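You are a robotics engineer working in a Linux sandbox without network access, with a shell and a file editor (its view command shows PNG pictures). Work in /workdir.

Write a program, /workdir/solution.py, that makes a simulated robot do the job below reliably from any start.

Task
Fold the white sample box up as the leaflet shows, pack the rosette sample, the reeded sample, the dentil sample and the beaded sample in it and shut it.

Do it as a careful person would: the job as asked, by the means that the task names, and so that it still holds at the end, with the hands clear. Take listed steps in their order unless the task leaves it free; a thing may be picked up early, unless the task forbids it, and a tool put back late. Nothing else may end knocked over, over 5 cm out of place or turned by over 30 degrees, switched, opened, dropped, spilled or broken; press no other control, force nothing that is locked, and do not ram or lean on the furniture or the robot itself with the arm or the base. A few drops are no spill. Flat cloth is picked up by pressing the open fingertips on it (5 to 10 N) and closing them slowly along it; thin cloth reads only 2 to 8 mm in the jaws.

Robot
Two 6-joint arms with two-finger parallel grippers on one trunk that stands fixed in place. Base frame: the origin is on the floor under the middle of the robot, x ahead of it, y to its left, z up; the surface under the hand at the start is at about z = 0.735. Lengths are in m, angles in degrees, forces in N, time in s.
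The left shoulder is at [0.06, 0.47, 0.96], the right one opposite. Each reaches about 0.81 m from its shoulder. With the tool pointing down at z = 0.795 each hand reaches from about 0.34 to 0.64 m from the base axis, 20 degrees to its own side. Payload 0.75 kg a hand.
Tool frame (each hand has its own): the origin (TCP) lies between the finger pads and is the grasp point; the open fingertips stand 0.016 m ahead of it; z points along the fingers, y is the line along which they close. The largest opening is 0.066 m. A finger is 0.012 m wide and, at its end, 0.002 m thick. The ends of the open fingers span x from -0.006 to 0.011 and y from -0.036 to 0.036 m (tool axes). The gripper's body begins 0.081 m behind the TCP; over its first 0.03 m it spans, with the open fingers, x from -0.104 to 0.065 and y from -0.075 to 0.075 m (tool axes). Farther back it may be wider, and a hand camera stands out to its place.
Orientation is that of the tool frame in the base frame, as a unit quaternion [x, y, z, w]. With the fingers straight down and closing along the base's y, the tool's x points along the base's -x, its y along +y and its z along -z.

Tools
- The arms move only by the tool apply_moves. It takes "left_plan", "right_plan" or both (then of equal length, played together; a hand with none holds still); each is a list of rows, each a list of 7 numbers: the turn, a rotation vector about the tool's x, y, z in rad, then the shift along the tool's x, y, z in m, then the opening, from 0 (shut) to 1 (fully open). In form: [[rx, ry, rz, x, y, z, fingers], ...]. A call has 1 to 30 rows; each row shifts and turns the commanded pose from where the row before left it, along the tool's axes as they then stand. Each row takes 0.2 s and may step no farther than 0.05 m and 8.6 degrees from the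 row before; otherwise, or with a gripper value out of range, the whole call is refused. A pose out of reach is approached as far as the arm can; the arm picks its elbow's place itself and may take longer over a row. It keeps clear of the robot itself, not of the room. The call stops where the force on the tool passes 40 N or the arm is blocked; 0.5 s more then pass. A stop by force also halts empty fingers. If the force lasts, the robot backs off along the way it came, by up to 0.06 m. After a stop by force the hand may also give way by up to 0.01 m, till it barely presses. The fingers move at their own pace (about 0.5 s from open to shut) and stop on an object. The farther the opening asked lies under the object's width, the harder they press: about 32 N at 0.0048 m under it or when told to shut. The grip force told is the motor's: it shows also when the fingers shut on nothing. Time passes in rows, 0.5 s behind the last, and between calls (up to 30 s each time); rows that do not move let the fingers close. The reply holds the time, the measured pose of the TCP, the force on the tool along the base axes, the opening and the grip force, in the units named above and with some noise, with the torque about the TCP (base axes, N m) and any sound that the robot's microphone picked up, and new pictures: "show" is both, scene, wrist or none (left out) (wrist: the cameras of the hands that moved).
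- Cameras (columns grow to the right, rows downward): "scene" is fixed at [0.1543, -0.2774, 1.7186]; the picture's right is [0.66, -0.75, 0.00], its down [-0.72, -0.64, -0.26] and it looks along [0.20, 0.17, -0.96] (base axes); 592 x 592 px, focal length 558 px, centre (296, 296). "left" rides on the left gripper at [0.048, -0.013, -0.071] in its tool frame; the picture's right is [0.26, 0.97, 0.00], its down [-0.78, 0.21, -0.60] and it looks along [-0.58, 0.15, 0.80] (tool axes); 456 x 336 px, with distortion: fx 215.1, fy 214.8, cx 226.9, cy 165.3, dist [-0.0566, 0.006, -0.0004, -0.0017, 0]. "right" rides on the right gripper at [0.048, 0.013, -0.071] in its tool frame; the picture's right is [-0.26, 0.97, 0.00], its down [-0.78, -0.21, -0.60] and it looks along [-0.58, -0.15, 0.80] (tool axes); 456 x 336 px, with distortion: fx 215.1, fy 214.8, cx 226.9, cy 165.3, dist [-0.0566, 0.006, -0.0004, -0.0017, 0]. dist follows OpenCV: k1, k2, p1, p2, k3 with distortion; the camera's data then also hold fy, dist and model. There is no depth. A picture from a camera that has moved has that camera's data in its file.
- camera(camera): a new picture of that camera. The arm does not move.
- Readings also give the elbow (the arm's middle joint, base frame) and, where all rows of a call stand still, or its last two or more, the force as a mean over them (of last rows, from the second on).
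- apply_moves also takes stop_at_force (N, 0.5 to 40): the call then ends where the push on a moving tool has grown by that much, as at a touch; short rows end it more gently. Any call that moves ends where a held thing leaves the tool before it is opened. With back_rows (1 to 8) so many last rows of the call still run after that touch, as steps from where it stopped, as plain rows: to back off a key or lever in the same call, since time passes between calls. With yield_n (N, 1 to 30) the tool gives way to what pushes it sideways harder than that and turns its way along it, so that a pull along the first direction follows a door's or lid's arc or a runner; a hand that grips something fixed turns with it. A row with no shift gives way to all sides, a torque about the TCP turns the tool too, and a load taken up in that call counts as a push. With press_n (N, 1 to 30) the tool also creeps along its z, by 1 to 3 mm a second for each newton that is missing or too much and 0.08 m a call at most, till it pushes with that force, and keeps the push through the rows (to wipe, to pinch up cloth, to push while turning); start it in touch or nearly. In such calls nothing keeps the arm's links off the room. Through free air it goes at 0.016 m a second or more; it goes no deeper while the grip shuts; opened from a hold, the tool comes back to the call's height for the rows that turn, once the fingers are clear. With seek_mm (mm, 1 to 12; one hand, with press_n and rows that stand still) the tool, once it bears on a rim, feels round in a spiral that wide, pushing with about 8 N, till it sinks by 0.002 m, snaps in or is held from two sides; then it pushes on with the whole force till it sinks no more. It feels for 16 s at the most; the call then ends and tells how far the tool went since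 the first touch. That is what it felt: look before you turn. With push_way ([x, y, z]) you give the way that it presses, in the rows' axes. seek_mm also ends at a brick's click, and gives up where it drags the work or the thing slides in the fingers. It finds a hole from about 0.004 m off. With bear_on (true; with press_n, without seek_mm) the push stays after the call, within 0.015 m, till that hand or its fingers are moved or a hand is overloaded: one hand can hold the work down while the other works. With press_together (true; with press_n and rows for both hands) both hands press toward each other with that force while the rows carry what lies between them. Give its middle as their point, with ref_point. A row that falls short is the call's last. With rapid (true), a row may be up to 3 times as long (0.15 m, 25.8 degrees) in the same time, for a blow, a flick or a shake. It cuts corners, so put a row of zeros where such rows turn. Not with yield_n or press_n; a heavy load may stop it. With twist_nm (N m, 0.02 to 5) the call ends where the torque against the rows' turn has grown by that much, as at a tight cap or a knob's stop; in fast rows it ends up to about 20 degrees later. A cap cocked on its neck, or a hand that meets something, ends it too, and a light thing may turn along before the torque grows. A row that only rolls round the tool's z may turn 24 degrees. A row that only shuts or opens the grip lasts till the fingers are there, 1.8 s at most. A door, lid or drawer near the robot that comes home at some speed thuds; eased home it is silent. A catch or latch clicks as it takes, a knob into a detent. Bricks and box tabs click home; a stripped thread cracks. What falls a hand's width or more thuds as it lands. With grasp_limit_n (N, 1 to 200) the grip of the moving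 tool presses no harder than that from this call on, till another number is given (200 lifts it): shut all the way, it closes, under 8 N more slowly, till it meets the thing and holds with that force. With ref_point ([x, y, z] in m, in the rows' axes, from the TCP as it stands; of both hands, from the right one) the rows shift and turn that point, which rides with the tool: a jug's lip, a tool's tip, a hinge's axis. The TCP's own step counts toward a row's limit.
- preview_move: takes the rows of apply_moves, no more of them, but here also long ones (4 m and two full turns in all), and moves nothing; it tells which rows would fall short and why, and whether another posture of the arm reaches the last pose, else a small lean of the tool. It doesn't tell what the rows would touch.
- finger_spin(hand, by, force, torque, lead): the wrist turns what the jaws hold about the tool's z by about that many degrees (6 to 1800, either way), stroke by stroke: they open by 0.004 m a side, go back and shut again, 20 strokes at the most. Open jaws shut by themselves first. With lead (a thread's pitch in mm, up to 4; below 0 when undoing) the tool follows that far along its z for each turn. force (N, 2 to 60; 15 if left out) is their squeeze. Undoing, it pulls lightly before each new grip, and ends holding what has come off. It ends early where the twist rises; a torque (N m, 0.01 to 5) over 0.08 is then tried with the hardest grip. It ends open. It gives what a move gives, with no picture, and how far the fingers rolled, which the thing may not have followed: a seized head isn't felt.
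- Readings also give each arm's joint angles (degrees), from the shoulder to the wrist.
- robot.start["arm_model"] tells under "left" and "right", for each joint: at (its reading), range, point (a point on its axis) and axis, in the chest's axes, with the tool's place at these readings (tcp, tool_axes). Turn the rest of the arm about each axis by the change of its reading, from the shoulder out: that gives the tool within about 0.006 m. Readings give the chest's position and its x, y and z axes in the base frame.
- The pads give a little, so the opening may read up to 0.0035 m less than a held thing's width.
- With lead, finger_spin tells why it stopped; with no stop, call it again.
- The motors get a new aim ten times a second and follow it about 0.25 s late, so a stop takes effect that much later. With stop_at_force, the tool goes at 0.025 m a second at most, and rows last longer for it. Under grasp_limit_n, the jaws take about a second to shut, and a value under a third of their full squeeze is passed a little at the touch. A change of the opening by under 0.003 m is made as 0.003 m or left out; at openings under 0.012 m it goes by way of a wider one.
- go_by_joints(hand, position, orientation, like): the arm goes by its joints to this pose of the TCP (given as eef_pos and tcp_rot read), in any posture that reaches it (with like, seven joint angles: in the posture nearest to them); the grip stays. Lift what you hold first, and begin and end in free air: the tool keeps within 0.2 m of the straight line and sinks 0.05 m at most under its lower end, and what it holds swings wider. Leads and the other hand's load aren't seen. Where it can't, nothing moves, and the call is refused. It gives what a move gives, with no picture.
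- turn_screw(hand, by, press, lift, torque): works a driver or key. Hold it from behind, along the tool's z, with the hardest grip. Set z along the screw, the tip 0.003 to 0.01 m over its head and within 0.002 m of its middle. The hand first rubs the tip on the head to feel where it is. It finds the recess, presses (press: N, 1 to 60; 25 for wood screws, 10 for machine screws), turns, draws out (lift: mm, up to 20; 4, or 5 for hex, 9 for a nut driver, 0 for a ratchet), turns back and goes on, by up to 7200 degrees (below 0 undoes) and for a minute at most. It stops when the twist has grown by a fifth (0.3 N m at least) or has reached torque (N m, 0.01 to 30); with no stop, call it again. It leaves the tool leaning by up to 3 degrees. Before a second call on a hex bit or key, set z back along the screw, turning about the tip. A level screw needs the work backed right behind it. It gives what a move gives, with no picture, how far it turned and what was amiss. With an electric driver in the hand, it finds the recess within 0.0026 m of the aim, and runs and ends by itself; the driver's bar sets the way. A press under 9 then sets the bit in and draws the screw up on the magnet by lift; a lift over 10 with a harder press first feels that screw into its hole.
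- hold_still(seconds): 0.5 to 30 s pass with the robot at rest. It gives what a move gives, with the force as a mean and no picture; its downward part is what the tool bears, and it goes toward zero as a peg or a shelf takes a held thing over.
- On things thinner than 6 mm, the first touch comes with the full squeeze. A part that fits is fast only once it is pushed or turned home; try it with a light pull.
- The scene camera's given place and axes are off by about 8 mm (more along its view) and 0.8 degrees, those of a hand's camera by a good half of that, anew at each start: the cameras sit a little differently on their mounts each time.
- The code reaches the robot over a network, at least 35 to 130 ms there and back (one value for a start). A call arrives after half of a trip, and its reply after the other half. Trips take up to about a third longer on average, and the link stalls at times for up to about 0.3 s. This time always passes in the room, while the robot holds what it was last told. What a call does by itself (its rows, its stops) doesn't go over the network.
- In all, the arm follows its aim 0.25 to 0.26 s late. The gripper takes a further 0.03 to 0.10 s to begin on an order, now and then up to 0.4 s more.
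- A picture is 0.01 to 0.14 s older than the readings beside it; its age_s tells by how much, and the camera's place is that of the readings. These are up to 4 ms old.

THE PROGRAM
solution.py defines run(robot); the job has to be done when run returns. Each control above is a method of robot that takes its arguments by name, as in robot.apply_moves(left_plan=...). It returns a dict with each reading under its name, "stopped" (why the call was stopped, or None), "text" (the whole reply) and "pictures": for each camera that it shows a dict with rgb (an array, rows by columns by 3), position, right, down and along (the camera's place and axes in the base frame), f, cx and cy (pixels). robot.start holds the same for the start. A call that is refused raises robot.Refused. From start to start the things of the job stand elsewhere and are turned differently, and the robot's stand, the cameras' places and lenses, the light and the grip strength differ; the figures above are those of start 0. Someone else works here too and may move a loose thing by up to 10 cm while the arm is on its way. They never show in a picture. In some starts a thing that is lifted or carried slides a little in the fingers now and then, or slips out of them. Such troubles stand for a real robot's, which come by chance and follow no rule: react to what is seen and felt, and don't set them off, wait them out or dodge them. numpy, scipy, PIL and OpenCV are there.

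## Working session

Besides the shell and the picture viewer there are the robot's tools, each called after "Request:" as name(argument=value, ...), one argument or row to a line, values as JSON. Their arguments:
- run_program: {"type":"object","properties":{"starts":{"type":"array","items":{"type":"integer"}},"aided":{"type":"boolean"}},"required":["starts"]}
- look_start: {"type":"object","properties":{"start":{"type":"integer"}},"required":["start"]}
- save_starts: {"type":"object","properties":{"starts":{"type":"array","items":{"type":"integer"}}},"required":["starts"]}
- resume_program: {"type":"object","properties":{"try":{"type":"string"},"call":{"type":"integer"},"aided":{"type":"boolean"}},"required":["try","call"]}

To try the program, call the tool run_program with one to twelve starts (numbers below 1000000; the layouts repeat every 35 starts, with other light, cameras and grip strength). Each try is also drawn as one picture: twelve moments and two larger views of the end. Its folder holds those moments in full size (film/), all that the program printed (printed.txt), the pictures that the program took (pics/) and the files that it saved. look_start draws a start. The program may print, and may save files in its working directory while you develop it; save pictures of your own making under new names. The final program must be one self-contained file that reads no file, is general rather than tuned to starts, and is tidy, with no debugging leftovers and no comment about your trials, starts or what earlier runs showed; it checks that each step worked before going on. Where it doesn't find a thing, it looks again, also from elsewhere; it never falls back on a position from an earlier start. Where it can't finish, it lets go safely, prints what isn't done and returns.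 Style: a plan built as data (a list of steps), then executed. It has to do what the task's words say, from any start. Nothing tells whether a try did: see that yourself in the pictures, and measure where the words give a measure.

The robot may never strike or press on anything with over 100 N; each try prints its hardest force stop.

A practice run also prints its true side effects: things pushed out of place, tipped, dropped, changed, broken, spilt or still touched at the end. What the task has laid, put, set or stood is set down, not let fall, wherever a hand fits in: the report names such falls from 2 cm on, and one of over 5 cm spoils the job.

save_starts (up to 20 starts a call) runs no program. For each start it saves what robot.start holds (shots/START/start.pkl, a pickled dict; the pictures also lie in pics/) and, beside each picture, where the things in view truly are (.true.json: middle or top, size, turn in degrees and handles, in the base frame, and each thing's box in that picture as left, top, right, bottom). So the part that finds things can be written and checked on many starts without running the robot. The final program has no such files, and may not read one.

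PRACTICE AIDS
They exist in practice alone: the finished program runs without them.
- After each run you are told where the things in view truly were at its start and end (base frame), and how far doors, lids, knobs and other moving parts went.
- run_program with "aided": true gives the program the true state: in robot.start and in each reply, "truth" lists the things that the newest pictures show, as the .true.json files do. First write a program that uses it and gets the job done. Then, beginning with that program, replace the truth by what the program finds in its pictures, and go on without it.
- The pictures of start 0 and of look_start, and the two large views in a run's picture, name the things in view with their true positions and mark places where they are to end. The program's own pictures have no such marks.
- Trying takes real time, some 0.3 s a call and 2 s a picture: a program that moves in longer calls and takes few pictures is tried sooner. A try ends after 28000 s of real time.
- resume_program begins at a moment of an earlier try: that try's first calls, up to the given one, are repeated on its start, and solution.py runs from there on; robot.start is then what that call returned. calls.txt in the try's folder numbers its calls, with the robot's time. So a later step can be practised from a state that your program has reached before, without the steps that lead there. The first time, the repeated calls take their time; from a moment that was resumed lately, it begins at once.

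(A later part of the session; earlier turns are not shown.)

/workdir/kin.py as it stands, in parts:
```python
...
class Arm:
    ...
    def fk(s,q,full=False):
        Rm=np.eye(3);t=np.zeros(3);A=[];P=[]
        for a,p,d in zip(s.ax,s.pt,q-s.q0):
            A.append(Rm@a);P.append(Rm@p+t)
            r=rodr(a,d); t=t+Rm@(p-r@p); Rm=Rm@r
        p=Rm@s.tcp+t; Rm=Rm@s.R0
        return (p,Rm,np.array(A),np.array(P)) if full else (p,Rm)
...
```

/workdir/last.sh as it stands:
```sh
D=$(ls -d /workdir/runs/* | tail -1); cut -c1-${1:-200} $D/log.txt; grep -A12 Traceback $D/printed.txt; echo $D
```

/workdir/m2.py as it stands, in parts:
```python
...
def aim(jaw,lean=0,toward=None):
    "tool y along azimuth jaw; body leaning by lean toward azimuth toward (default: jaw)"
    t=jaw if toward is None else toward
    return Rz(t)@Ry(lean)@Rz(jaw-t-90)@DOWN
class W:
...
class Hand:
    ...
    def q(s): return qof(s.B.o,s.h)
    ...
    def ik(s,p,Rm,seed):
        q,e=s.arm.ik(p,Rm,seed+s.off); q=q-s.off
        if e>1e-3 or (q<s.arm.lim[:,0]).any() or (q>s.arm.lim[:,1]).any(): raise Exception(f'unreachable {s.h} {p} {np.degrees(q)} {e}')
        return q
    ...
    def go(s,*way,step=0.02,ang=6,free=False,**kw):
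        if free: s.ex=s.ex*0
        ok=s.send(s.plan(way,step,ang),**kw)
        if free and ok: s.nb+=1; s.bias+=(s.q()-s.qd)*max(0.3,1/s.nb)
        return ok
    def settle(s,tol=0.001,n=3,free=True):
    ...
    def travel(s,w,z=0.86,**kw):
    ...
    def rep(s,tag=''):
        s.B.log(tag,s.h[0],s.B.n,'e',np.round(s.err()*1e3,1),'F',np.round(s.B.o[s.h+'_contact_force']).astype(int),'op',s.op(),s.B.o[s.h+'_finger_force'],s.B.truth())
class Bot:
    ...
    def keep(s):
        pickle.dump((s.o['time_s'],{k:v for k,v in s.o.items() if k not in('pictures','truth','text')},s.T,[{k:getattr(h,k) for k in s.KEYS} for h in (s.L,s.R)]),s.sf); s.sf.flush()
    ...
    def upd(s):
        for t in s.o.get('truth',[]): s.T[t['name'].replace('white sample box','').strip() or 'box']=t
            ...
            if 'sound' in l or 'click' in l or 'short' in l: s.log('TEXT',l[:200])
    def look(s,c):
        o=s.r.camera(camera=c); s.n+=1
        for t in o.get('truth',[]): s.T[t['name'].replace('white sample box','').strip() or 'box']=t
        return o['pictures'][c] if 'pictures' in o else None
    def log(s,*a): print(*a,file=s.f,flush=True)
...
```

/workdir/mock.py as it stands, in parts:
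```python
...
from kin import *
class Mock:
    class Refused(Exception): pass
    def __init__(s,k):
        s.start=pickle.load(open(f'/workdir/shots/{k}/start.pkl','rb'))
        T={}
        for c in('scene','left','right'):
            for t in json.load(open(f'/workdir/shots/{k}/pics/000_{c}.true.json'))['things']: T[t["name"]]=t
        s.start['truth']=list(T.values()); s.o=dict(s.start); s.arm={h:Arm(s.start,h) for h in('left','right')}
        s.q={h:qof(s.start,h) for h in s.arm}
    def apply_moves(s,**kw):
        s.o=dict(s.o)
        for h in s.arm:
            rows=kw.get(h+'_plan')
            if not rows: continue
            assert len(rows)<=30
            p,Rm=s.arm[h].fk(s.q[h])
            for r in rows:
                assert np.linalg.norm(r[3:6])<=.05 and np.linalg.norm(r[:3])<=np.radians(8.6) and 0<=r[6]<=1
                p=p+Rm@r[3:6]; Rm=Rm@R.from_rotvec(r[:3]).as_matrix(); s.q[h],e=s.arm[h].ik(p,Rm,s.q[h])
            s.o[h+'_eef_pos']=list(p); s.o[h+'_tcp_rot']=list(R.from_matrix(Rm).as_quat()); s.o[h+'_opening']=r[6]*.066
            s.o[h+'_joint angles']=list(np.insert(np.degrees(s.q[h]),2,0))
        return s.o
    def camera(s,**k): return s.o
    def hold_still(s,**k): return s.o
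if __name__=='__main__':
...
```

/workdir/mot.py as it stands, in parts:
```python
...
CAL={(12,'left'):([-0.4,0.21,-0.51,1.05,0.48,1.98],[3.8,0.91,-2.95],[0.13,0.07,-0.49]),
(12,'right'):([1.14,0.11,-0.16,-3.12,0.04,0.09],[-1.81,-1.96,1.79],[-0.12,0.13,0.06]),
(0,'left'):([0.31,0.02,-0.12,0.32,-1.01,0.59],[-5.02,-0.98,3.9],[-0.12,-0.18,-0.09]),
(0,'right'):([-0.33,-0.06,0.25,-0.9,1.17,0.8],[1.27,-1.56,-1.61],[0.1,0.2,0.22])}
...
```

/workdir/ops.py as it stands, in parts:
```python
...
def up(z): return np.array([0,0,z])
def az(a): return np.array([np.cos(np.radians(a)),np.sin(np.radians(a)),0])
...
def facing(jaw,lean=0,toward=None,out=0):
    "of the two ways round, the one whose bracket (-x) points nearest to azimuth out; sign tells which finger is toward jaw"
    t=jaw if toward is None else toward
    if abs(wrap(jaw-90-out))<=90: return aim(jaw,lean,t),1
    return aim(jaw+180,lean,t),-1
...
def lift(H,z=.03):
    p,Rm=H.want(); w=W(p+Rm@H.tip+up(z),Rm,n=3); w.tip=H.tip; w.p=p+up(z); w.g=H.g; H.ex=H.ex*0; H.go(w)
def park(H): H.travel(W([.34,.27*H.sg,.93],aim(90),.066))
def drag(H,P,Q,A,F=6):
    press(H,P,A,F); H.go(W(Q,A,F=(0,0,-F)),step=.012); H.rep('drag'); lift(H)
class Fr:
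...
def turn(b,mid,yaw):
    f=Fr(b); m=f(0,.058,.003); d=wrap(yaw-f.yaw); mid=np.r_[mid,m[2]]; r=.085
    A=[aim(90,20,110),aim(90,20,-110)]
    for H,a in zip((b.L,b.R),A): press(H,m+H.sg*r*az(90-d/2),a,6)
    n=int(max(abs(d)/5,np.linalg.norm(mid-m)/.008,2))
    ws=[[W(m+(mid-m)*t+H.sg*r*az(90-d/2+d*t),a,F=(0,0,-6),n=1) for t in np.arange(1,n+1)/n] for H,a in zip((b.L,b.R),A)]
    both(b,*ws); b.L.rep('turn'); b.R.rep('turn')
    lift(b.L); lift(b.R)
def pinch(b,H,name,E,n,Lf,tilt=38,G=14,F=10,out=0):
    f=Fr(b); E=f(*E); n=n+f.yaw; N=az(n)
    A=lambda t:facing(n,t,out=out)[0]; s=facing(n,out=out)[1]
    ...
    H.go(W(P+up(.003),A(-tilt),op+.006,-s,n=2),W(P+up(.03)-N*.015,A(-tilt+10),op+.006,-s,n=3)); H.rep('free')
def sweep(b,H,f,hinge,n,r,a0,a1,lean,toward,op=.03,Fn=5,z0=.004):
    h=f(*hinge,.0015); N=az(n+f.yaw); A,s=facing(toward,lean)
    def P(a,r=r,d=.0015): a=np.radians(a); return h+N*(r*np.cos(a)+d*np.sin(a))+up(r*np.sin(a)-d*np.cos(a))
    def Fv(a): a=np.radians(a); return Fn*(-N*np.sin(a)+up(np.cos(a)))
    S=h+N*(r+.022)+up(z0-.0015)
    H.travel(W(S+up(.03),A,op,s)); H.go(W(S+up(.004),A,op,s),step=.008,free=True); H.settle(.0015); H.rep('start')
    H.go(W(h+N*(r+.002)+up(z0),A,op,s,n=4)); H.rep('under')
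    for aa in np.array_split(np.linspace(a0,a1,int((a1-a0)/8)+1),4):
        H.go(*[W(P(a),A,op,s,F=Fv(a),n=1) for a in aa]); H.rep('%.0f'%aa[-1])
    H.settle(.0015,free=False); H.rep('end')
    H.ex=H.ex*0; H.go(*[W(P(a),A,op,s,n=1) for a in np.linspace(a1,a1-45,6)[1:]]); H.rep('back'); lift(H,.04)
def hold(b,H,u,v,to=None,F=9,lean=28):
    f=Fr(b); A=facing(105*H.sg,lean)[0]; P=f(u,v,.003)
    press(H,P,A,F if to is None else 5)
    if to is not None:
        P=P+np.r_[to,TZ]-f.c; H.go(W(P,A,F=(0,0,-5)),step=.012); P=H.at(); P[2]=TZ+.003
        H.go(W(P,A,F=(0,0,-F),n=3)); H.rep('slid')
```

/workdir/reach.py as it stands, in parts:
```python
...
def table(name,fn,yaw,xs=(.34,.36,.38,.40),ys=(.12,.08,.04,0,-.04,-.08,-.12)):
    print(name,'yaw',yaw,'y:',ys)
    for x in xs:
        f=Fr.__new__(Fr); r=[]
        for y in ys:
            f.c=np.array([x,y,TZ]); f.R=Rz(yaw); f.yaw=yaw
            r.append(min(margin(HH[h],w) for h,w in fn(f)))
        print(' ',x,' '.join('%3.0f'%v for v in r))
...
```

Request:
resume_program(
  try="016_start12",
  call=31,
  aided=true,
)

```text
start 12: the program ran to its end; ended at 165 s after 58 calls; force stops 0; side effects: sample tray was pushed out of place; picture: runs/017_start12/film.png
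truly, at the start (base frame, m): white sample box middle [0.343, 0.053, 0.736], turned -99.0 degrees; rosette sample middle [0.308, -0.267, 0.748], turned -66.0 degrees; white sample box inside top [0.344, 0.053, 0.738], turned -99.0 degrees; reeded sample middle [0.344, -0.349, 0.748], turned -62.0 degrees; dentil sample middle [0.384, -0.233, 0.748], turned -71.0 degrees; beaded sample middle [0.421, -0.315, 0.748], turned -63.0 degrees; white sample box right side middle [0.325, -0.061, 0.736], turned to 0.0 degrees (shut 90.0, open 0.0); white sample box right front ear middle [0.228, -0.045, 0.736], turned to -0.0 degrees (shut 90.0, open 0.0); white sample box front wall middle [0.249, 0.068, 0.736], turned to -0.0 degrees (shut 90.0, open 0.0); white sample box wall top middle [0.222, 0.072, 0.736], turned to -0.0 degrees (shut 90.0, open 0.0); white sample box inner wall middle [0.196, 0.076, 0.736], turned to 0.0 degrees (shut 90.0, open 0.0); white sample box right back ear middle [0.418, -0.076, 0.736], turned to 0.0 degrees (shut 90.0, open 0.0); sample tray middle [0.364, -0.291, 0.741], turned -66.0 degrees; white sample box back wall middle [0.437, 0.038, 0.736], turned to -0.0 degrees (shut 90.0, open 0.0); white sample box left side middle [0.361, 0.167, 0.736], turned to 0.0 degrees (shut 90.0, open 0.0); white sample box left front ear middle [0.265, 0.182, 0.736], turned to -0.0 degrees (shut 90.0, open 0.0)
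truly, at the end (base frame, m): white sample box middle [0.359, -0.054, 0.736], turned -49.0 degrees; rosette sample middle [0.344, -0.422, 0.748], turned -66.0 degrees; white sample box inside top [0.36, -0.053, 0.738], turned -49.0 degrees; reeded sample middle [0.381, -0.504, 0.748], turned -62.0 degrees; dentil sample middle [0.421, -0.387, 0.748], turned -71.0 degrees; beaded sample middle [0.458, -0.47, 0.748], turned -63.0 degrees; white sample box right front ear middle [0.351, -0.194, 0.758], turned to -0.8 degrees (shut 90.0, open 0.0); white sample box right side middle [0.424, -0.129, 0.759], turned to 69.5 degrees (shut 90.0, open 0.0); white sample box inner wall middle [0.247, -0.152, 0.737], turned to -0.0 degrees (shut 90.0, open 0.0); white sample box left lid wing middle [0.432, 0.148, 0.737], turned to 0.6 degrees (shut 90.0, open 0.0); white sample box wall top middle [0.267, -0.134, 0.737], turned to -0.0 degrees (shut 90.0, open 0.0); white sample box front wall middle [0.287, -0.117, 0.737], turned to 0.1 degrees (shut 90.0, open 0.0); white sample box left back ear middle [0.363, 0.086, 0.757], turned to 0.1 degrees (shut 90.0, open 0.0); sample tray middle [0.401, -0.446, 0.741], turned -66.0 degrees; white sample box right back ear middle [0.496, -0.067, 0.758], turned to -0.8 degrees (shut 90.0, open 0.0); white sample box left side middle [0.291, 0.024, 0.757], turned to 60.1 degrees (shut 90.0, open 0.0)
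truly, parts that move: white sample box right side turns from 90 (shut) to 0 (open) degrees: 0 at the start, 0 to 134.2 on the way, 69.5 at the end; white sample box right front ear turns from 90 (shut) to 0 (open) degrees: -0 at the start, -0.8 to 0.2 on the way, -0.8 at the end; white sample box front wall turns from 90 (shut) to 0 (open) degrees: -0 at the start, -0 to 0.3 on the way, 0.1 at the end; white sample box wall top turns from 90 (shut) to 0 (open) degrees: -0 at the start, -0 to -0 on the way, -0 at the end; white sample box inner wall turns from 90 (shut) to 0 (open) degrees: 0 at the start, 0 to 0 on the way, -0 at the end; white sample box right back ear turns from 90 (shut) to 0 (open) degrees: 0 at the start, -0.8 to 0.4 on the way, -0.8 at the end; white sample box back wall turns from 90 (shut) to 0 (open) degrees: -0 at the start, -0 to 0.2 on the way, 0 at the end; white sample box left side turns from 90 (shut) to 0 (open) degrees: 0 at the start, 0 to 119.5 on the way, 60.1 at the end
```

```bash
cd /workdir; sh last.sh
```

```text
restored /workdir/runs/016_start12/state.pkl
press r 3 e [1.5 3.4 1.3] F [ 0  2 21] op 0.0 16.5 | 0.389 0.013 y-49 ls=12
start l 6 e [-0.5  0.7 -0.8] F [ 0 -5  6] op 0.0318 0.1 | 0.389 0.013 y-49 ls=12
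under l 7 e [-0.1  0.7 -1.5] F [-8  6  5] op 0.0318 0.2 | 0.389 0.013 y-49 ls=12
41 l 8 e [ 3.2 -2.5  1.9] F [ -1   1 -16] op 0.03 2.0 | 0.389 0.013 y-49 ls=46
66 l 9 e [ 1.6 -1.2 -0.3] F [ -2   3 -14] op 0.03 1.7 | 0.389 0.013 y-49 ls=68
92 l 10 e [ 2.  -0.6  2.3] F [-10  10   4] op 0.03 2.4 | 0.389 0.013 y-49 ls=93
117 l 11 e [ 3.4 -1.4  1.8] F [-8 10  8] op 0.0293 0.4 | 0.389 0.013 y-49 ls=120
end l 12 e [ 0.2  0.9 -1. ] F [ 8 -6 -6] op 0.029 0.0 | 0.389 0.013 y-49 ls=117
back l 13 e [-1.1  0.8 -1.8] F [ 8 -8 -9] op 0.0293 0.1 | 0.389 0.013 y-49 ls=68
press r 20 e [1.5 1.5 1.2] F [ 1  0 13] op 0.0 16.2 | 0.384 0.005 y-49 ls=61
slid r 22 e [ 0.2 -0.8  1.2] F [7 7 7] op 0.0 16.9 | 0.371 -0.057 y-48 ls=60
over r 28 e [-1.  -0.7 -1.9] F [ 0  0 -7] op 0.062 0.1 | 0.366 -0.061 y-48 ls=60
on r 29 e [2.2 0.7 1.2] F [-6 -4  9] op 0.062 0.2 | 0.366 -0.061 y-48 ls=60
 z [4.2422 1.8747]
closed r 30 e [1.6 1.4 0.6] F [-2  0  5] op 0.0517 3.5 | 0.367 -0.062 y-48 ls=60
 z [3.6036 1.6214]
squeeze r 32 e [2.8 0.1 0.6] F [ 6  3 16] op 0.0465 11.4 | 0.367 -0.062 y-48 ls=60
 z [3.5035 1.721 ]
-6 r 33 e [ 1.2 -0.9  0.3] F [15 11  7] op 0.0437 13.3 | 0.366 -0.061 y-48 rs=10 ls=60
-16 r 34 e [ 1.1 -1.1 -0.1] F [-6 -9 18] op 0.0437 14.1 | 0.366 -0.061 y-48 rs=19 ls=60
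-27 r 35 e [ 1.4 -1.1 -0.3] F [ -6 -11  18] op 0.0435 12.6 | 0.366 -0.061 y-48 rs=30 ls=60
-42 r 36 e [ 1.1 -1.2 -0.8] F [ -6 -12  20] op 0.043 13.6 | 0.366 -0.061 y-48 rs=45 ls=60
free r 38 e [-1.9 -0.6 -3.5] F [10 15 -6] op 0.0563 0.0 | 0.363 -0.061 y-48 rs=20 ls=60
press l 42 e [ 0.7 -1.7  0.4] F [ 8 -9 20] op 0.0 17.9 | 0.364 -0.062 y-48 rs=20 ls=60
start r 46 e [-0.4 -0.6 -0.7] F [1 0 3] op 0.0295 0.1 | 0.364 -0.062 y-48 rs=20 ls=60
under r 47 e [-2.  -0.9 -3.2] F [14  5 -9] op 0.0295 0.1 | 0.364 -0.062 y-48 rs=20 ls=60
41 r 48 e [-2.9  4.8  0.6] F [ 16   1 -12] op 0.0305 1.9 | 0.364 -0.062 y-48 rs=52 ls=60
66 r 49 e [-4.8  5.6 -2.1] F [ 16   3 -12] op 0.0305 2.1 | 0.364 -0.062 y-48 rs=81 ls=60
92 r 50 e [-7.3  7.  -1.4] F [14  4 -7] op 0.03 0.9 | 0.364 -0.062 y-48 rs=112 ls=60
117 r 51 e [-5.3  4.9 -3.8] F [ 6 -2  6] op 0.0297 0.1 | 0.364 -0.062 y-48 rs=134 ls=60
end r 53 e [-1.  -0.8 -0.6] F [11  4 -6] op 0.0297 0.0 | 0.364 -0.062 y-48 rs=123 ls=60
back r 54 e [0.7 1.6 0.8] F [-11  -5   5] op 0.0297 0.1 | 0.364 -0.062 y-48 rs=78 ls=60
/workdir/runs/017_start12
```

```bash
cd /workdir; sed -n '1p;30,46p' runs/017_start12/calls.txt | tr '\n' ';'; cat > solution.py <<'E'
import sys; sys.path.insert(0,'/workdir')
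from ops import *
def run(robot):
    b=Bot(robot,12); L,Rr=b.L,b.R
    f=Fr(b); h=f(-.0916,0,.0015); N=az(180+f.yaw); A,s=facing(115,42); op=.03
    def P(a,r=.038,d=.0015): a=np.radians(a); return h+N*(r*np.cos(a)+d*np.sin(a))+up(r*np.sin(a)-d*np.cos(a))
    def arc(a0,a1): L.go(*[W(P(a),A,op,s,n=1) for a in np.linspace(a0,a1,int(abs(a1-a0)/9)+2)[1:]])
    L.ex*=0
    for top,wait in ((117,0),(117,10),(117,30),(100,30),(135,0),(150,0),(150,10)):
        arc(55 if b.n else 117,top); L.settle(.002,2,free=False); a=b.T['left side']['now']
        if wait: robot.hold_still(seconds=wait)
        L.ex*=0; arc(top,55); r=b.T['left side']['now']; robot.hold_still(seconds=5); b.look('left')
        b.log(top,wait,a,'->',r,b.T['left side']['now'])
E
python3 mock.py 12 2>&1 | tail -1
```

```text
1 2.6 s apply_moves;30 61.3 s apply_moves;31 64.3 s apply_moves;32 67.4 s apply_moves;33 68.8 s apply_moves;34 70.6 s apply_moves;35 75.6 s apply_moves;36 77.0 s apply_moves;37 77.8 s apply_moves;38 79.2 s apply_moves;39 80.6 s apply_moves;40 81.8 s apply_moves;41 83.0 s apply_moves;42 84.2 s apply_moves;43 85.0 s apply_moves;44 86.6 s apply_moves;45 87.8 s apply_moves;46 87.9 s camera;mock ok
```

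Request:
resume_program(
  try="017_start12",
  call=43,
  aided=true,
)

```text
start 12: the program ran to its end; ended at 242 s after 37 calls; force stops 0; side effects: sample tray was pushed out of place; sample box is still touched; picture: runs/018_start12/film.png
truly, at the start (base frame, m): white sample box middle [0.343, 0.053, 0.736], turned -99.0 degrees; rosette sample middle [0.308, -0.267, 0.748], turned -66.0 degrees; white sample box inside top [0.344, 0.053, 0.738], turned -99.0 degrees; reeded sample middle [0.344, -0.349, 0.748], turned -62.0 degrees; dentil sample middle [0.384, -0.233, 0.748], turned -71.0 degrees; beaded sample middle [0.421, -0.315, 0.748], turned -63.0 degrees; white sample box right side middle [0.325, -0.061, 0.736], turned to 0.0 degrees (shut 90.0, open 0.0); white sample box right front ear middle [0.228, -0.045, 0.736], turned to -0.0 degrees (shut 90.0, open 0.0); white sample box front wall middle [0.249, 0.068, 0.736], turned to -0.0 degrees (shut 90.0, open 0.0); white sample box wall top middle [0.222, 0.072, 0.736], turned to -0.0 degrees (shut 90.0, open 0.0); white sample box inner wall middle [0.196, 0.076, 0.736], turned to 0.0 degrees (shut 90.0, open 0.0); white sample box right back ear middle [0.418, -0.076, 0.736], turned to 0.0 degrees (shut 90.0, open 0.0); sample tray middle [0.364, -0.291, 0.741], turned -66.0 degrees; white sample box back wall middle [0.437, 0.038, 0.736], turned to -0.0 degrees (shut 90.0, open 0.0); white sample box left side middle [0.361, 0.167, 0.736], turned to 0.0 degrees (shut 90.0, open 0.0); white sample box left front ear middle [0.265, 0.182, 0.736], turned to -0.0 degrees (shut 90.0, open 0.0)
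truly, at the end (base frame, m): white sample box middle [0.391, 0.011, 0.736], turned -49.0 degrees; white sample box inside top [0.393, 0.012, 0.738], turned -49.0 degrees; beaded sample middle [0.458, -0.47, 0.748], turned -63.0 degrees; white sample box left side middle [0.331, 0.081, 0.76], turned to 89.6 degrees (shut 90.0, open 0.0); white sample box left back ear middle [0.395, 0.149, 0.76], turned to -22.2 degrees (shut 90.0, open 0.0); white sample box front wall middle [0.319, -0.051, 0.737], turned to 0.1 degrees (shut 90.0, open 0.0); white sample box back wall middle [0.463, 0.074, 0.736], turned to 0.1 degrees (shut 90.0, open 0.0); white sample box left front ear middle [0.252, 0.027, 0.76], turned to -22.3 degrees (shut 90.0, open 0.0); white sample box right side middle [0.466, -0.076, 0.737], turned to 0.3 degrees (shut 90.0, open 0.0); white sample box inner wall middle [0.279, -0.086, 0.737], turned to -0.0 degrees (shut 90.0, open 0.0); white sample box right back ear middle [0.538, -0.014, 0.737], turned to 0.2 degrees (shut 90.0, open 0.0); white sample box right front ear middle [0.392, -0.139, 0.737], turned to -0.0 degrees (shut 90.0, open 0.0); white sample box lid middle [0.532, 0.132, 0.737], turned to -0.1 degrees (shut 90.0, open 0.0); white sample box left lid wing middle [0.466, 0.214, 0.737], turned to 0.6 degrees (shut 90.0, open 0.0); white sample box right lid wing middle [0.602, 0.055, 0.737], turned to 0.1 degrees (shut 90.0, open 0.0); white sample box lid flap middle [0.596, 0.188, 0.737], turned to 0.0 degrees (shut 90.0, open 0.0)
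truly, parts that move: white sample box right side turns from 90 (shut) to 0 (open) degrees: 0 at the start, 0 to 0.3 on the way, 0.3 at the end; white sample box right front ear turns from 90 (shut) to 0 (open) degrees: -0 at the start, -0 to -0 on the way, -0 at the end; white sample box front wall turns from 90 (shut) to 0 (open) degrees: -0 at the start, -0 to 0.3 on the way, 0.1 at the end; white sample box wall top turns from 90 (shut) to 0 (open) degrees: -0 at the start, -0 to -0 on the way, -0 at the end; white sample box inner wall turns from 90 (shut) to 0 (open) degrees: 0 at the start, 0 to 0 on the way, -0 at the end; white sample box right back ear turns from 90 (shut) to 0 (open) degrees: 0 at the start, 0 to 0.3 on the way, 0.2 at the end; white sample box back wall turns from 90 (shut) to 0 (open) degrees: -0 at the start, -0 to 0.1 on the way, 0.1 at the end; white sample box left side turns from 90 (shut) to 0 (open) degrees: 0 at the start, 0 to 150.6 on the way, 89.6 at the end
```

```bash
cd /workdir; sh last.sh
```

```text
restored /workdir/runs/017_start12/state.pkl
117 0 115.9 -> 62.3 62.3
117 10 117.2 -> 68.6 68.6
117 30 115.7 -> 70.0 70.0
100 30 96.2 -> 70.0 70.0
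135 0 135.0 -> 75.8 75.8
150 0 148.0 -> 81.4 81.4
150 10 147.9 -> 89.6 89.6
/workdir/runs/018_start12
```

```bash
cd /workdir
python3 - <<'E'
s=open('ops.py').read()
s=s.replace("Fn=5,z0=.004):","Fn=2.5,z0=.004,wait=12):")
s=s.replace("""    H.settle(.0015,free=False); H.rep('end')
""","""    H.settle(.0015,free=False); H.rep('end'); b.wait(wait)
""").replace("np.linspace(a1,a1-45,6)[1:]","np.linspace(a1,a1*.5,8)[1:]")
s+='''
def ear(b,H,su,sv,gap=.027,z=.022,r=.039):
    f=Fr(b); A,s=facing(f.yaw+(0 if su>0 else 180))
    def P(a,bb,zz=z): return f(su*(.0916-a),sv*(.068+bb),zz)
    def arc(t): t=np.radians(t); return P(r*np.sin(t),r*np.cos(t))
    H.travel(W(P(-.038,.04,.06),A,.066,-s)); H.go(W(P(-.038,.04),A,.066,-s),step=.012,free=True); H.rep('ear')
    H.go(*[W(arc(t),A,.066,-s,n=1) for t in range(-10,91,10)]); H.rep('90')
    H.go(W(P(.038,-.012),A,.06,-s,n=2),W(P(.035,-.024),A,.048,-s,n=2),W(P(.03,-.033),A,.038,-s,n=2)); H.rep('130')
    H.go(W(P(gap-.0015,-.035),A,gap,-s,n=2)); H.settle(.0015); H.rep('end'); b.wait(12)
    H.go(W(P(.038,-.02),A,.056,-s,n=3),W(P(.04,.012),A,.06,-s,n=4),W(P(.04,.012,.07),A,.06,-s,n=3)); H.rep('free')
'''
open('ops.py','w').write(s)
s=open('m2.py').read()
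s=s.replace("    def look(s,c):","""    def wait(s,t):
        o=s.r.hold_still(seconds=t); s.n+=1; s.o=o; s.upd(); s.keep()
    def look(s,c):""")
open('m2.py','w').write(s)
s=open('mock.py').read()
s=s.replace("""        for h in s.arm:
            rows=kw.get(h+'_plan')""","""        s.n=getattr(s,'n',0)+1; worst={}
        for h in s.arm:
            rows=kw.get(h+'_plan')""")
s=s.replace("""s.q[h],e=s.arm[h].ik(p,Rm,s.q[h])
""","""s.q[h],e=s.arm[h].ik(p,Rm,s.q[h])
                s.cloud[h]=C=cloud(s.arm[h],s.q[h]+s.off[h],r[6]*.066); other=s.cloud.get('left' if h=='right' else 'right')
                d={'slab':np.maximum(C[:,0]-.18,C[:,2]-.833).min(),'table':C[NF:,2].min()-.735}
                if other is not None and len(kw.get('left_plan',[]))*len(kw.get('right_plan',[]))==0: d['hands']=cKDTree(other).query(C)[0].min()-.008
                for k,v in d.items(): worst[k]=min(v,worst.get(k,1))
""")
s=s.replace("""        return s.o
    def camera""","""        bad={k:round(v*1e3) for k,v in worst.items() if v<.012}
        if bad:
            fr=[f for f in traceback.extract_stack() if f.filename.endswith(('solution.py','ops.py'))]
            print('call',s.n,bad,[f'{f.name}:{f.lineno}' for f in fr][:4])
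        return s.o
    def camera""")
s=s.replace("class Mock:","""import traceback
from scipy.spatial import cKDTree
from mot import CAL
def grid(x,y,z,d=.012): return np.array([(a,b,c) for a in np.linspace(*x,int((x[1]-x[0])/d)+2) for b in np.linspace(*y,int((y[1]-y[0])/d)+2) for c in np.linspace(*z,int((z[1]-z[0])/d)+2)])
BODY=np.vstack([grid((-.03,.03),(-.075,.075),(-.111,-.081)),grid((-.104,-.03),(-.025,.025),(-.135,-.085)),grid((.035,.065),(-.028,.028),(-.09,-.06)),grid((-.035,.035),(-.04,.04),(-.23,-.11),.02)])
FING=np.array([(.0035+a*(.005+.22*t),b*(.002+.32*t),.016-t) for t in np.arange(0,.098,.012) for a in(-1,0,1) for b in(0,1)]); NF=2*len(FING)
def cloud(arm,q,op):
    p,Rm=arm.fk(q); F=FING+[0,op/2,0]; return p+np.vstack([F,F*[1,-1,1],BODY])@Rm.T
class Mock:""")
s=s.replace("        s.q={h:qof","        s.cloud={}; s.off={h:np.radians(CAL.get((k,h),[[0]*6])[0]) for h in s.arm}\n        s.q={h:qof")
open('mock.py','w').write(s)
s=open('ops.py').read()
s=s.replace("""        H.go(W(P,A,F=(0,0,-F),n=3)); H.rep('slid')
""","""        H.go(W(P,A,F=(0,0,-F),n=3)); H.rep('slid')
        if b.o['time_s']==0: b.T['box']['centre']=[*to,.736]
""").replace("""    lift(b.L); lift(b.R)
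""","""    lift(b.L); lift(b.R)
    if b.o['time_s']==0: b.T['box'].update(centre=[*(mid-.058*az(yaw+90))[:2],.736],yaw=yaw)
""")
open('ops.py','w').write(s)
E
cat > solution.py <<'E'
import sys; sys.path.insert(0,'/workdir')
from ops import *
def run(robot):
    b=Bot(robot,12); L,Rr=b.L,b.R
    t=np.array(b.T['sample tray']['centre']); t[2]=.739
    park(L)
    drag(Rr,t,[.40,-.45,.739],aim(120))
    for i in range(3):
        if abs(Fr(b).yaw+35)>5: turn(b,np.array([.375,0])+.058*az(55)[:2],-35+7*np.sign(-35-Fr(b).yaw))
    park(Rr)
    hold(b,L,0,0,(.385,.06),F=0); lift(L)
    pinch(b,L,'left side',(-.1395,0),180,.048,tilt=42); park(L)
    hold(b,Rr,-.01,0)
    sweep(b,L,Fr(b),(-.0916,0),180,.038,16,144,40,120)
    park(L); lift(Rr)
    hold(b,Rr,0,0,(.375,-.05),F=0); lift(Rr)
    pinch(b,Rr,'right side',(.1395,0),0,.048,tilt=42); park(Rr)
    hold(b,L,.01,0)
    sweep(b,Rr,Fr(b),(.0916,0),0,.038,16,144,40,-70)
    ear(b,Rr,1,1); ear(b,Rr,1,-1); park(Rr); lift(L); park(L)
    hold(b,Rr,.02,0,(.385,.05))
    ear(b,L,-1,1); ear(b,L,-1,-1); park(L); lift(Rr); park(Rr); b.look('scene')
E
python3 mock.py 12
```

```text
call 60 {'slab': -13} ['run:14', 'sweep:57']
call 61 {'slab': -19} ['run:14', 'sweep:57']
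call 62 {'slab': -17} ['run:14', 'sweep:57']
call 63 {'slab': -18} ['run:14', 'sweep:57']
call 64 {'slab': -17} ['run:14', 'sweep:57']
call 65 {'slab': -16} ['run:14', 'sweep:58']
call 66 {'slab': 5} ['run:14', 'sweep:60']
call 68 {'hands': 10} ['run:14', 'sweep:60']
call 69 {'hands': 2} ['run:14', 'sweep:60']
call 70 {'hands': -1} ['run:14', 'sweep:61']
call 71 {'hands': 6} ['run:14', 'sweep:61']
call 72 {'hands': -1} ['run:14', 'sweep:61']
call 73 {'hands': 2} ['run:14', 'sweep:62']
call 110 {'hands': 7} ['run:19', 'sweep:60']
call 111 {'hands': 2} ['run:19', 'sweep:60']
call 112 {'hands': 5} ['run:19', 'sweep:61']
call 113 {'hands': 9} ['run:19', 'sweep:61']
call 114 {'hands': 5} ['run:19', 'sweep:61']
call 115 {'hands': 7} ['run:19', 'sweep:62']Traceback (most recent call last):
  File "/workdir/mock.py", line 48, in <module>
    runpy.run_path('/workdir/solution.py')['run'](Mock(int(sys.argv[1]))); print('mock ok')
    ~~~~~~~~~~~~~~~~~~~~~~~~~~~~~~~~~~~~~~~~~~~~~^^^^^^^^^^^^^^^^^^^^^^^^
  File "/workdir/solution.py", line 20, in run
    ear(b,Rr,1,1); ear(b,Rr,1,-1); park(Rr); lift(L); park(L)
    ~~~^^^^^^^^^^
  File "/workdir/ops.py", line 75, in ear
    H.travel(W(P(-.038,.04,.06),A,.066,-s)); H.go(W(P(-.038,.04),A,.066,-s),step=.012,free=True); H.rep('ear')
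    ~~~~~~~~^^^^^^^^^^^^^^^^^^^^^^^^^^^^^^^
  File "/workdir/m2.py", line 87, in travel
    top=W(w.p,w.R,z=0,g=w.g); top.p=w.p-w.R[:,2]*max(0,z-w.p[2])/max(.5,-w.R[2,2]); q1=s.solve(top); q0=s.qd; g0=s.g
                                                                                       ~~~~~~~^^^^^
  File "/workdir/m2.py", line 39, in solve
    return s.ik(w.p,w.R,np.array([-a*s.sg,.5,1.,0,1.4,r*s.sg]))
           ~~~~^^^^^^^^^^^^^^^^^^^^^^^^^^^^^^^^^^^^^^^^^^^^^^^^
  File "/workdir/m2.py", line 35, in ik
    if e>1e-3 or (q<s.arm.lim[:,0]).any() or (q>s.arm.lim[:,1]).any(): raise Exception(f'unreachable {s.h} {p} {np.degrees(q)} {e}')
                                                                       ^^^^^^^^^^^^^^^^^^^^^^^^^^^^^^^^^^^^^^^^^^^^^^^^^^^^^^^^^^^^^
Exception: unreachable right [ 0.5709 -0.0279  0.86  ] [ 39.7407  64.4212  22.9258   3.0801  92.5102 -21.2881] 0.05792007161413748
```

```bash
cd /workdir; python3 - <<'E'
from reach import *
def pin(h,P,n,t=42):
    def fn(f):
        o=[]
        for a in (2,-t):
            A,s=facing(n+f.yaw,a); o.append((h,W(f(*P,.003),A,.05,-s)))
        return o
    return fn
xs=(.30,.32)
yaw=-90
table('pinch left',pin('L',(-.09,0),180),yaw,xs); table('hold R',lambda f:[('R',W(f(0,0,.003),facing(-90,28)[0]))],yaw,xs)
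table('ear',lambda f:[('L',W(f(-.05,.07,.02),aim(90),.066,-1))],yaw,xs)
for yaw in (-20,0):
  xs=(.36,.39,.42)
  table('pinch front R',pin('R',(0,-.123),-90),yaw,xs); table('pinch lwing',pin('L',(-.087,.2),180),yaw,xs); table('pinch rwing',pin('L',(.087,.2),0),yaw,xs); table('pinch flap',pin('L',(0,.252),90),yaw,xs)
  table('roll R',lambda f:[('R',W(f(0,-.05,.02),facing(f.yaw+90)[0]))],yaw,xs)
  table('hold L',lambda f:[('L',W(f(0,.01,.003),facing(100,28)[0]))],yaw,xs)
E
```

```text
pinch left yaw -90 y: (0.12, 0.08, 0.04, 0, -0.04, -0.08, -0.12)
  0.3  26  21  16   8  -9  -9  -9
  0.32  25  20  14   6  -9  -9  -9
hold R yaw -90 y: (0.12, 0.08, 0.04, 0, -0.04, -0.08, -0.12)
  0.3  13  20  25  30  34  37  40
  0.32  11  18  24  28  32  36  39
ear yaw -90 y: (0.12, 0.08, 0.04, 0, -0.04, -0.08, -0.12)
  0.3  39  36  32  27  21  14   3
  0.32  37  34  30  25  19  11  -9
pinch front R yaw -20 y: (0.12, 0.08, 0.04, 0, -0.04, -0.08, -0.12)
  0.36  -9  -9  -9   8  15  21  25
  0.39  -9  -9  -9   4  12  17  22
  0.42  -9  -9  -9  -9   7  14  19
pinch lwing yaw -20 y: (0.12, 0.08, 0.04, 0, -0.04, -0.08, -0.12)
  0.36  28  26  23  20  16  11   4
  0.39  24  22  19  16  11   5  -9
  0.42  20  18  15  11   5  -9  -9
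pinch rwing yaw -20 y: (0.12, 0.08, 0.04, 0, -0.04, -0.08, -0.12)
  0.36  21  -9  -9  -9  -9  -9  -9
  0.39  15  12  -9  -9  -9  -9  -9
  0.42   8   3  -9  -9  -9  -9  -9
pinch flap yaw -20 y: (0.12, 0.08, 0.04, 0, -0.04, -0.08, -0.12)
  0.36  31  28  25  21  16  10   1
  0.39  28  25  22  17  12   5  -9
  0.42  25  22  18  13   7  -9  -9
roll R yaw -20 y: (0.12, 0.08, 0.04, 0, -0.04, -0.08, -0.12)
  0.36  -9  10  18  25  30  35  39
  0.39  -9   4  15  22  27  32  36
  0.42  -9  -9  10  18  24  29  33
hold L yaw -20 y: (0.12, 0.08, 0.04, 0, -0.04, -0.08, -0.12)
  0.36  37  35  31  27  23  17  10
  0.39  35  32  29  24  20  14   6
  0.42  32  29  26  21  16  10  -9
pinch front R yaw 0 y: (0.12, 0.08, 0.04, 0, -0.04, -0.08, -0.12)
  0.36  -9  -9  -9   8  15  20  25
  0.39  -9  -9  -9   3  12  17  22
  0.42  -9  -9  -9  -9   7  14  19
pinch lwing yaw 0 y: (0.12, 0.08, 0.04, 0, -0.04, -0.08, -0.12)
  0.36  -8  -8  -8  -8  -8  -8  -8
  0.39  33  31  29  26  23  19  14
  0.42  30  28  26  23  19  15  10
pinch rwing yaw 0 y: (0.12, 0.08, 0.04, 0, -0.04, -0.08, -0.12)
  0.36  32  30  28  24  20  15   9
  0.39  28  26  23  20  16  10   0
  0.42  24  22  19  15   9   1  -9
pinch flap yaw 0 y: (0.12, 0.08, 0.04, 0, -0.04, -0.08, -0.12)
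  0.36  35  33  29  26  22  16  10
  0.39  33  30  27  23  19  13   6
  0.42  30  27  24  20  15   9  -9
roll R yaw 0 y: (0.12, 0.08, 0.04, 0, -0.04, -0.08, -0.12)
  0.36  -9   7  17  23  29  33  37
  0.39  -9  -9  12  20  26  30  34
  0.42  -9  -9   7  16  22  27  31
hold L yaw 0 y: (0.12, 0.08, 0.04, 0, -0.04, -0.08, -0.12)
  0.36  38  35  31  28  23  18  11
  0.39  35  32  29  25  20  14   6
  0.42  32  29  26  22  17  10   0
```

```bash
cd /workdir; sed -i 's/A,s=facing(f.yaw+(0 if su>0 else 180))/A,s=facing(f.yaw+(0 if su>0 else 180),7 if sv<0 else 0,0)/; s/A=facing(105\*H.sg,lean)\[0\]/A=facing(95*H.sg,lean)[0]/' ops.py
cat > solution.py <<'E'
import sys; sys.path.insert(0,'/workdir')
from ops import *
def run(robot):
    b=Bot(robot,12); L,Rr=b.L,b.R
    t=np.array(b.T['sample tray']['centre']); t[2]=.739
    park(L)
    drag(Rr,t,[.40,-.45,.739],aim(120))
    for i in range(3):
        if abs(Fr(b).yaw+90)>4: turn(b,np.array([.318+.058,0.04]),-90+3*np.sign(-90-Fr(b).yaw))
    park(Rr)
    hold(b,L,0,0,(.318,.05),F=0); lift(L)
    pinch(b,L,'left side',(-.1395,0),180,.048,tilt=42); park(L)
    hold(b,Rr,.0,0)
    sweep(b,L,Fr(b),(-.0916,0),180,.038,16,144,44,90,op=.02)
    park(L); lift(Rr)
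    hold(b,Rr,0,0,(.318,-.05),F=0); lift(Rr)
    pinch(b,Rr,'right side',(.1395,0),0,.048,tilt=42); park(Rr)
    hold(b,L,.0,0)
    sweep(b,Rr,Fr(b),(.0916,0),0,.038,16,144,44,-90,op=.02)
    park(Rr); lift(L); hold(b,L,-.025,0)
    ear(b,Rr,1,1); ear(b,Rr,1,-1); park(Rr); lift(L); park(L)
    hold(b,Rr,.025,0,(.318,.04))
    ear(b,L,-1,1); ear(b,L,-1,-1); park(L); lift(Rr); park(Rr); b.look('scene')
E
python3 mock.py 12
```

```text
call 114 {'slab': 3} ['run:21', 'ear:75']
call 115 {'slab': 6} ['run:21', 'ear:76']
call 139 {'slab': 9} ['run:23', 'ear:75']
call 140 {'slab': 1} ['run:23', 'ear:75']
call 141 {'slab': 5} ['run:23', 'ear:76']
call 142 {'hands': 10} ['run:23', 'ear:77']
call 143 {'hands': 10} ['run:23', 'ear:78']
call 145 {'hands': 8} ['run:23', 'ear:78']
mock ok
```

Request:
run_program(
  starts=[12],
  aided=true,
)

```text
start 12: the program ran to its end; ended at 323 s after 146 calls; force stops 8, the hardest at 48 N; side effects: sample tray was pushed out of place; picture: runs/019_start12/film.png
truly, at the start (base frame, m): white sample box middle [0.343, 0.053, 0.736], turned -99.0 degrees; rosette sample middle [0.308, -0.267, 0.748], turned -66.0 degrees; white sample box inside top [0.344, 0.053, 0.738], turned -99.0 degrees; reeded sample middle [0.344, -0.349, 0.748], turned -62.0 degrees; dentil sample middle [0.384, -0.233, 0.748], turned -71.0 degrees; beaded sample middle [0.421, -0.315, 0.748], turned -63.0 degrees; white sample box right side middle [0.325, -0.061, 0.736], turned to 0.0 degrees (shut 90.0, open 0.0); white sample box right front ear middle [0.228, -0.045, 0.736], turned to -0.0 degrees (shut 90.0, open 0.0); white sample box front wall middle [0.249, 0.068, 0.736], turned to -0.0 degrees (shut 90.0,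 open 0.0); white sample box wall top middle [0.222, 0.072, 0.736], turned to -0.0 degrees (shut 90.0, open 0.0); white sample box inner wall middle [0.196, 0.076, 0.736], turned to 0.0 degrees (shut 90.0, open 0.0); white sample box right back ear middle [0.418, -0.076, 0.736], turned to 0.0 degrees (shut 90.0, open 0.0); sample tray middle [0.364, -0.291, 0.741], turned -66.0 degrees; white sample box back wall middle [0.437, 0.038, 0.736], turned to -0.0 degrees (shut 90.0, open 0.0); white sample box left side middle [0.361, 0.167, 0.736], turned to 0.0 degrees (shut 90.0, open 0.0); white sample box left front ear middle [0.265, 0.182, 0.736], turned to -0.0 degrees (shut 90.0, open 0.0)
truly, at the end (base frame, m): white sample box middle [0.381, 0.068, 0.736], turned -101.0 degrees; rosette sample middle [0.346, -0.421, 0.748], turned -66.0 degrees; white sample box inside top [0.383, 0.068, 0.738], turned -101.0 degrees; reeded sample middle [0.382, -0.503, 0.748], turned -62.0 degrees; dentil sample middle [0.422, -0.387, 0.748], turned -71.0 degrees; beaded sample middle [0.459, -0.47, 0.748], turned -63.0 degrees; white sample box left front ear middle [0.305, 0.183, 0.759], turned to -7.7 degrees (shut 90.0, open 0.0); white sample box left side middle [0.4, 0.16, 0.76], turned to 84.0 degrees (shut 90.0, open 0.0); white sample box left back ear middle [0.493, 0.141, 0.76], turned to 0.1 degrees (shut 90.0, open 0.0); white sample box front wall middle [0.288, 0.087, 0.737], turned to 0.0 degrees (shut 90.0, open 0.0); white sample box wall top middle [0.262, 0.092, 0.737], turned to 0.6 degrees (shut 90.0, open 0.0); white sample box inner wall middle [0.236, 0.097, 0.737], turned to 1.0 degrees (shut 90.0, open 0.0); sample tray middle [0.402, -0.445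, 0.741], turned -66.0 degrees; white sample box right side middle [0.362, -0.03, 0.759], turned to 70.7 degrees (shut 90.0, open 0.0); white sample box right back ear middle [0.455, -0.049, 0.758], turned to -1.4 degrees (shut 90.0, open 0.0); white sample box back wall middle [0.475, 0.049, 0.737], turned to 0.0 degrees (shut 90.0, open 0.0)
truly, parts that move: white sample box right side turns from 90 (shut) to 0 (open) degrees: 0 at the start, 0 to 148.9 on the way, 70.7 at the end; white sample box right front ear turns from 90 (shut) to 0 (open) degrees: -0 at the start, -36.1 to 0.2 on the way, -12.7 at the end; white sample box front wall turns from 90 (shut) to 0 (open) degrees: -0 at the start, -4.4 to 4 on the way, 0 at the end; white sample box wall top turns from 90 (shut) to 0 (open) degrees: -0 at the start, -0 to 1.5 on the way, 0.6 at the end; white sample box inner wall turns from 90 (shut) to 0 (open) degrees: 0 at the start, 0 to 1.9 on the way, 1 at the end; white sample box right back ear turns from 90 (shut) to 0 (open) degrees: 0 at the start, -36 to 17.5 on the way, -1.4 at the end; white sample box back wall turns from 90 (shut) to 0 (open) degrees: -0 at the start, -6.8 to 1.1 on the way, 0 at the end; white sample box left side turns from 90 (shut) to 0 (open) degrees: 0 at the start, 0 to 143.6 on the way, 84 at the end
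```

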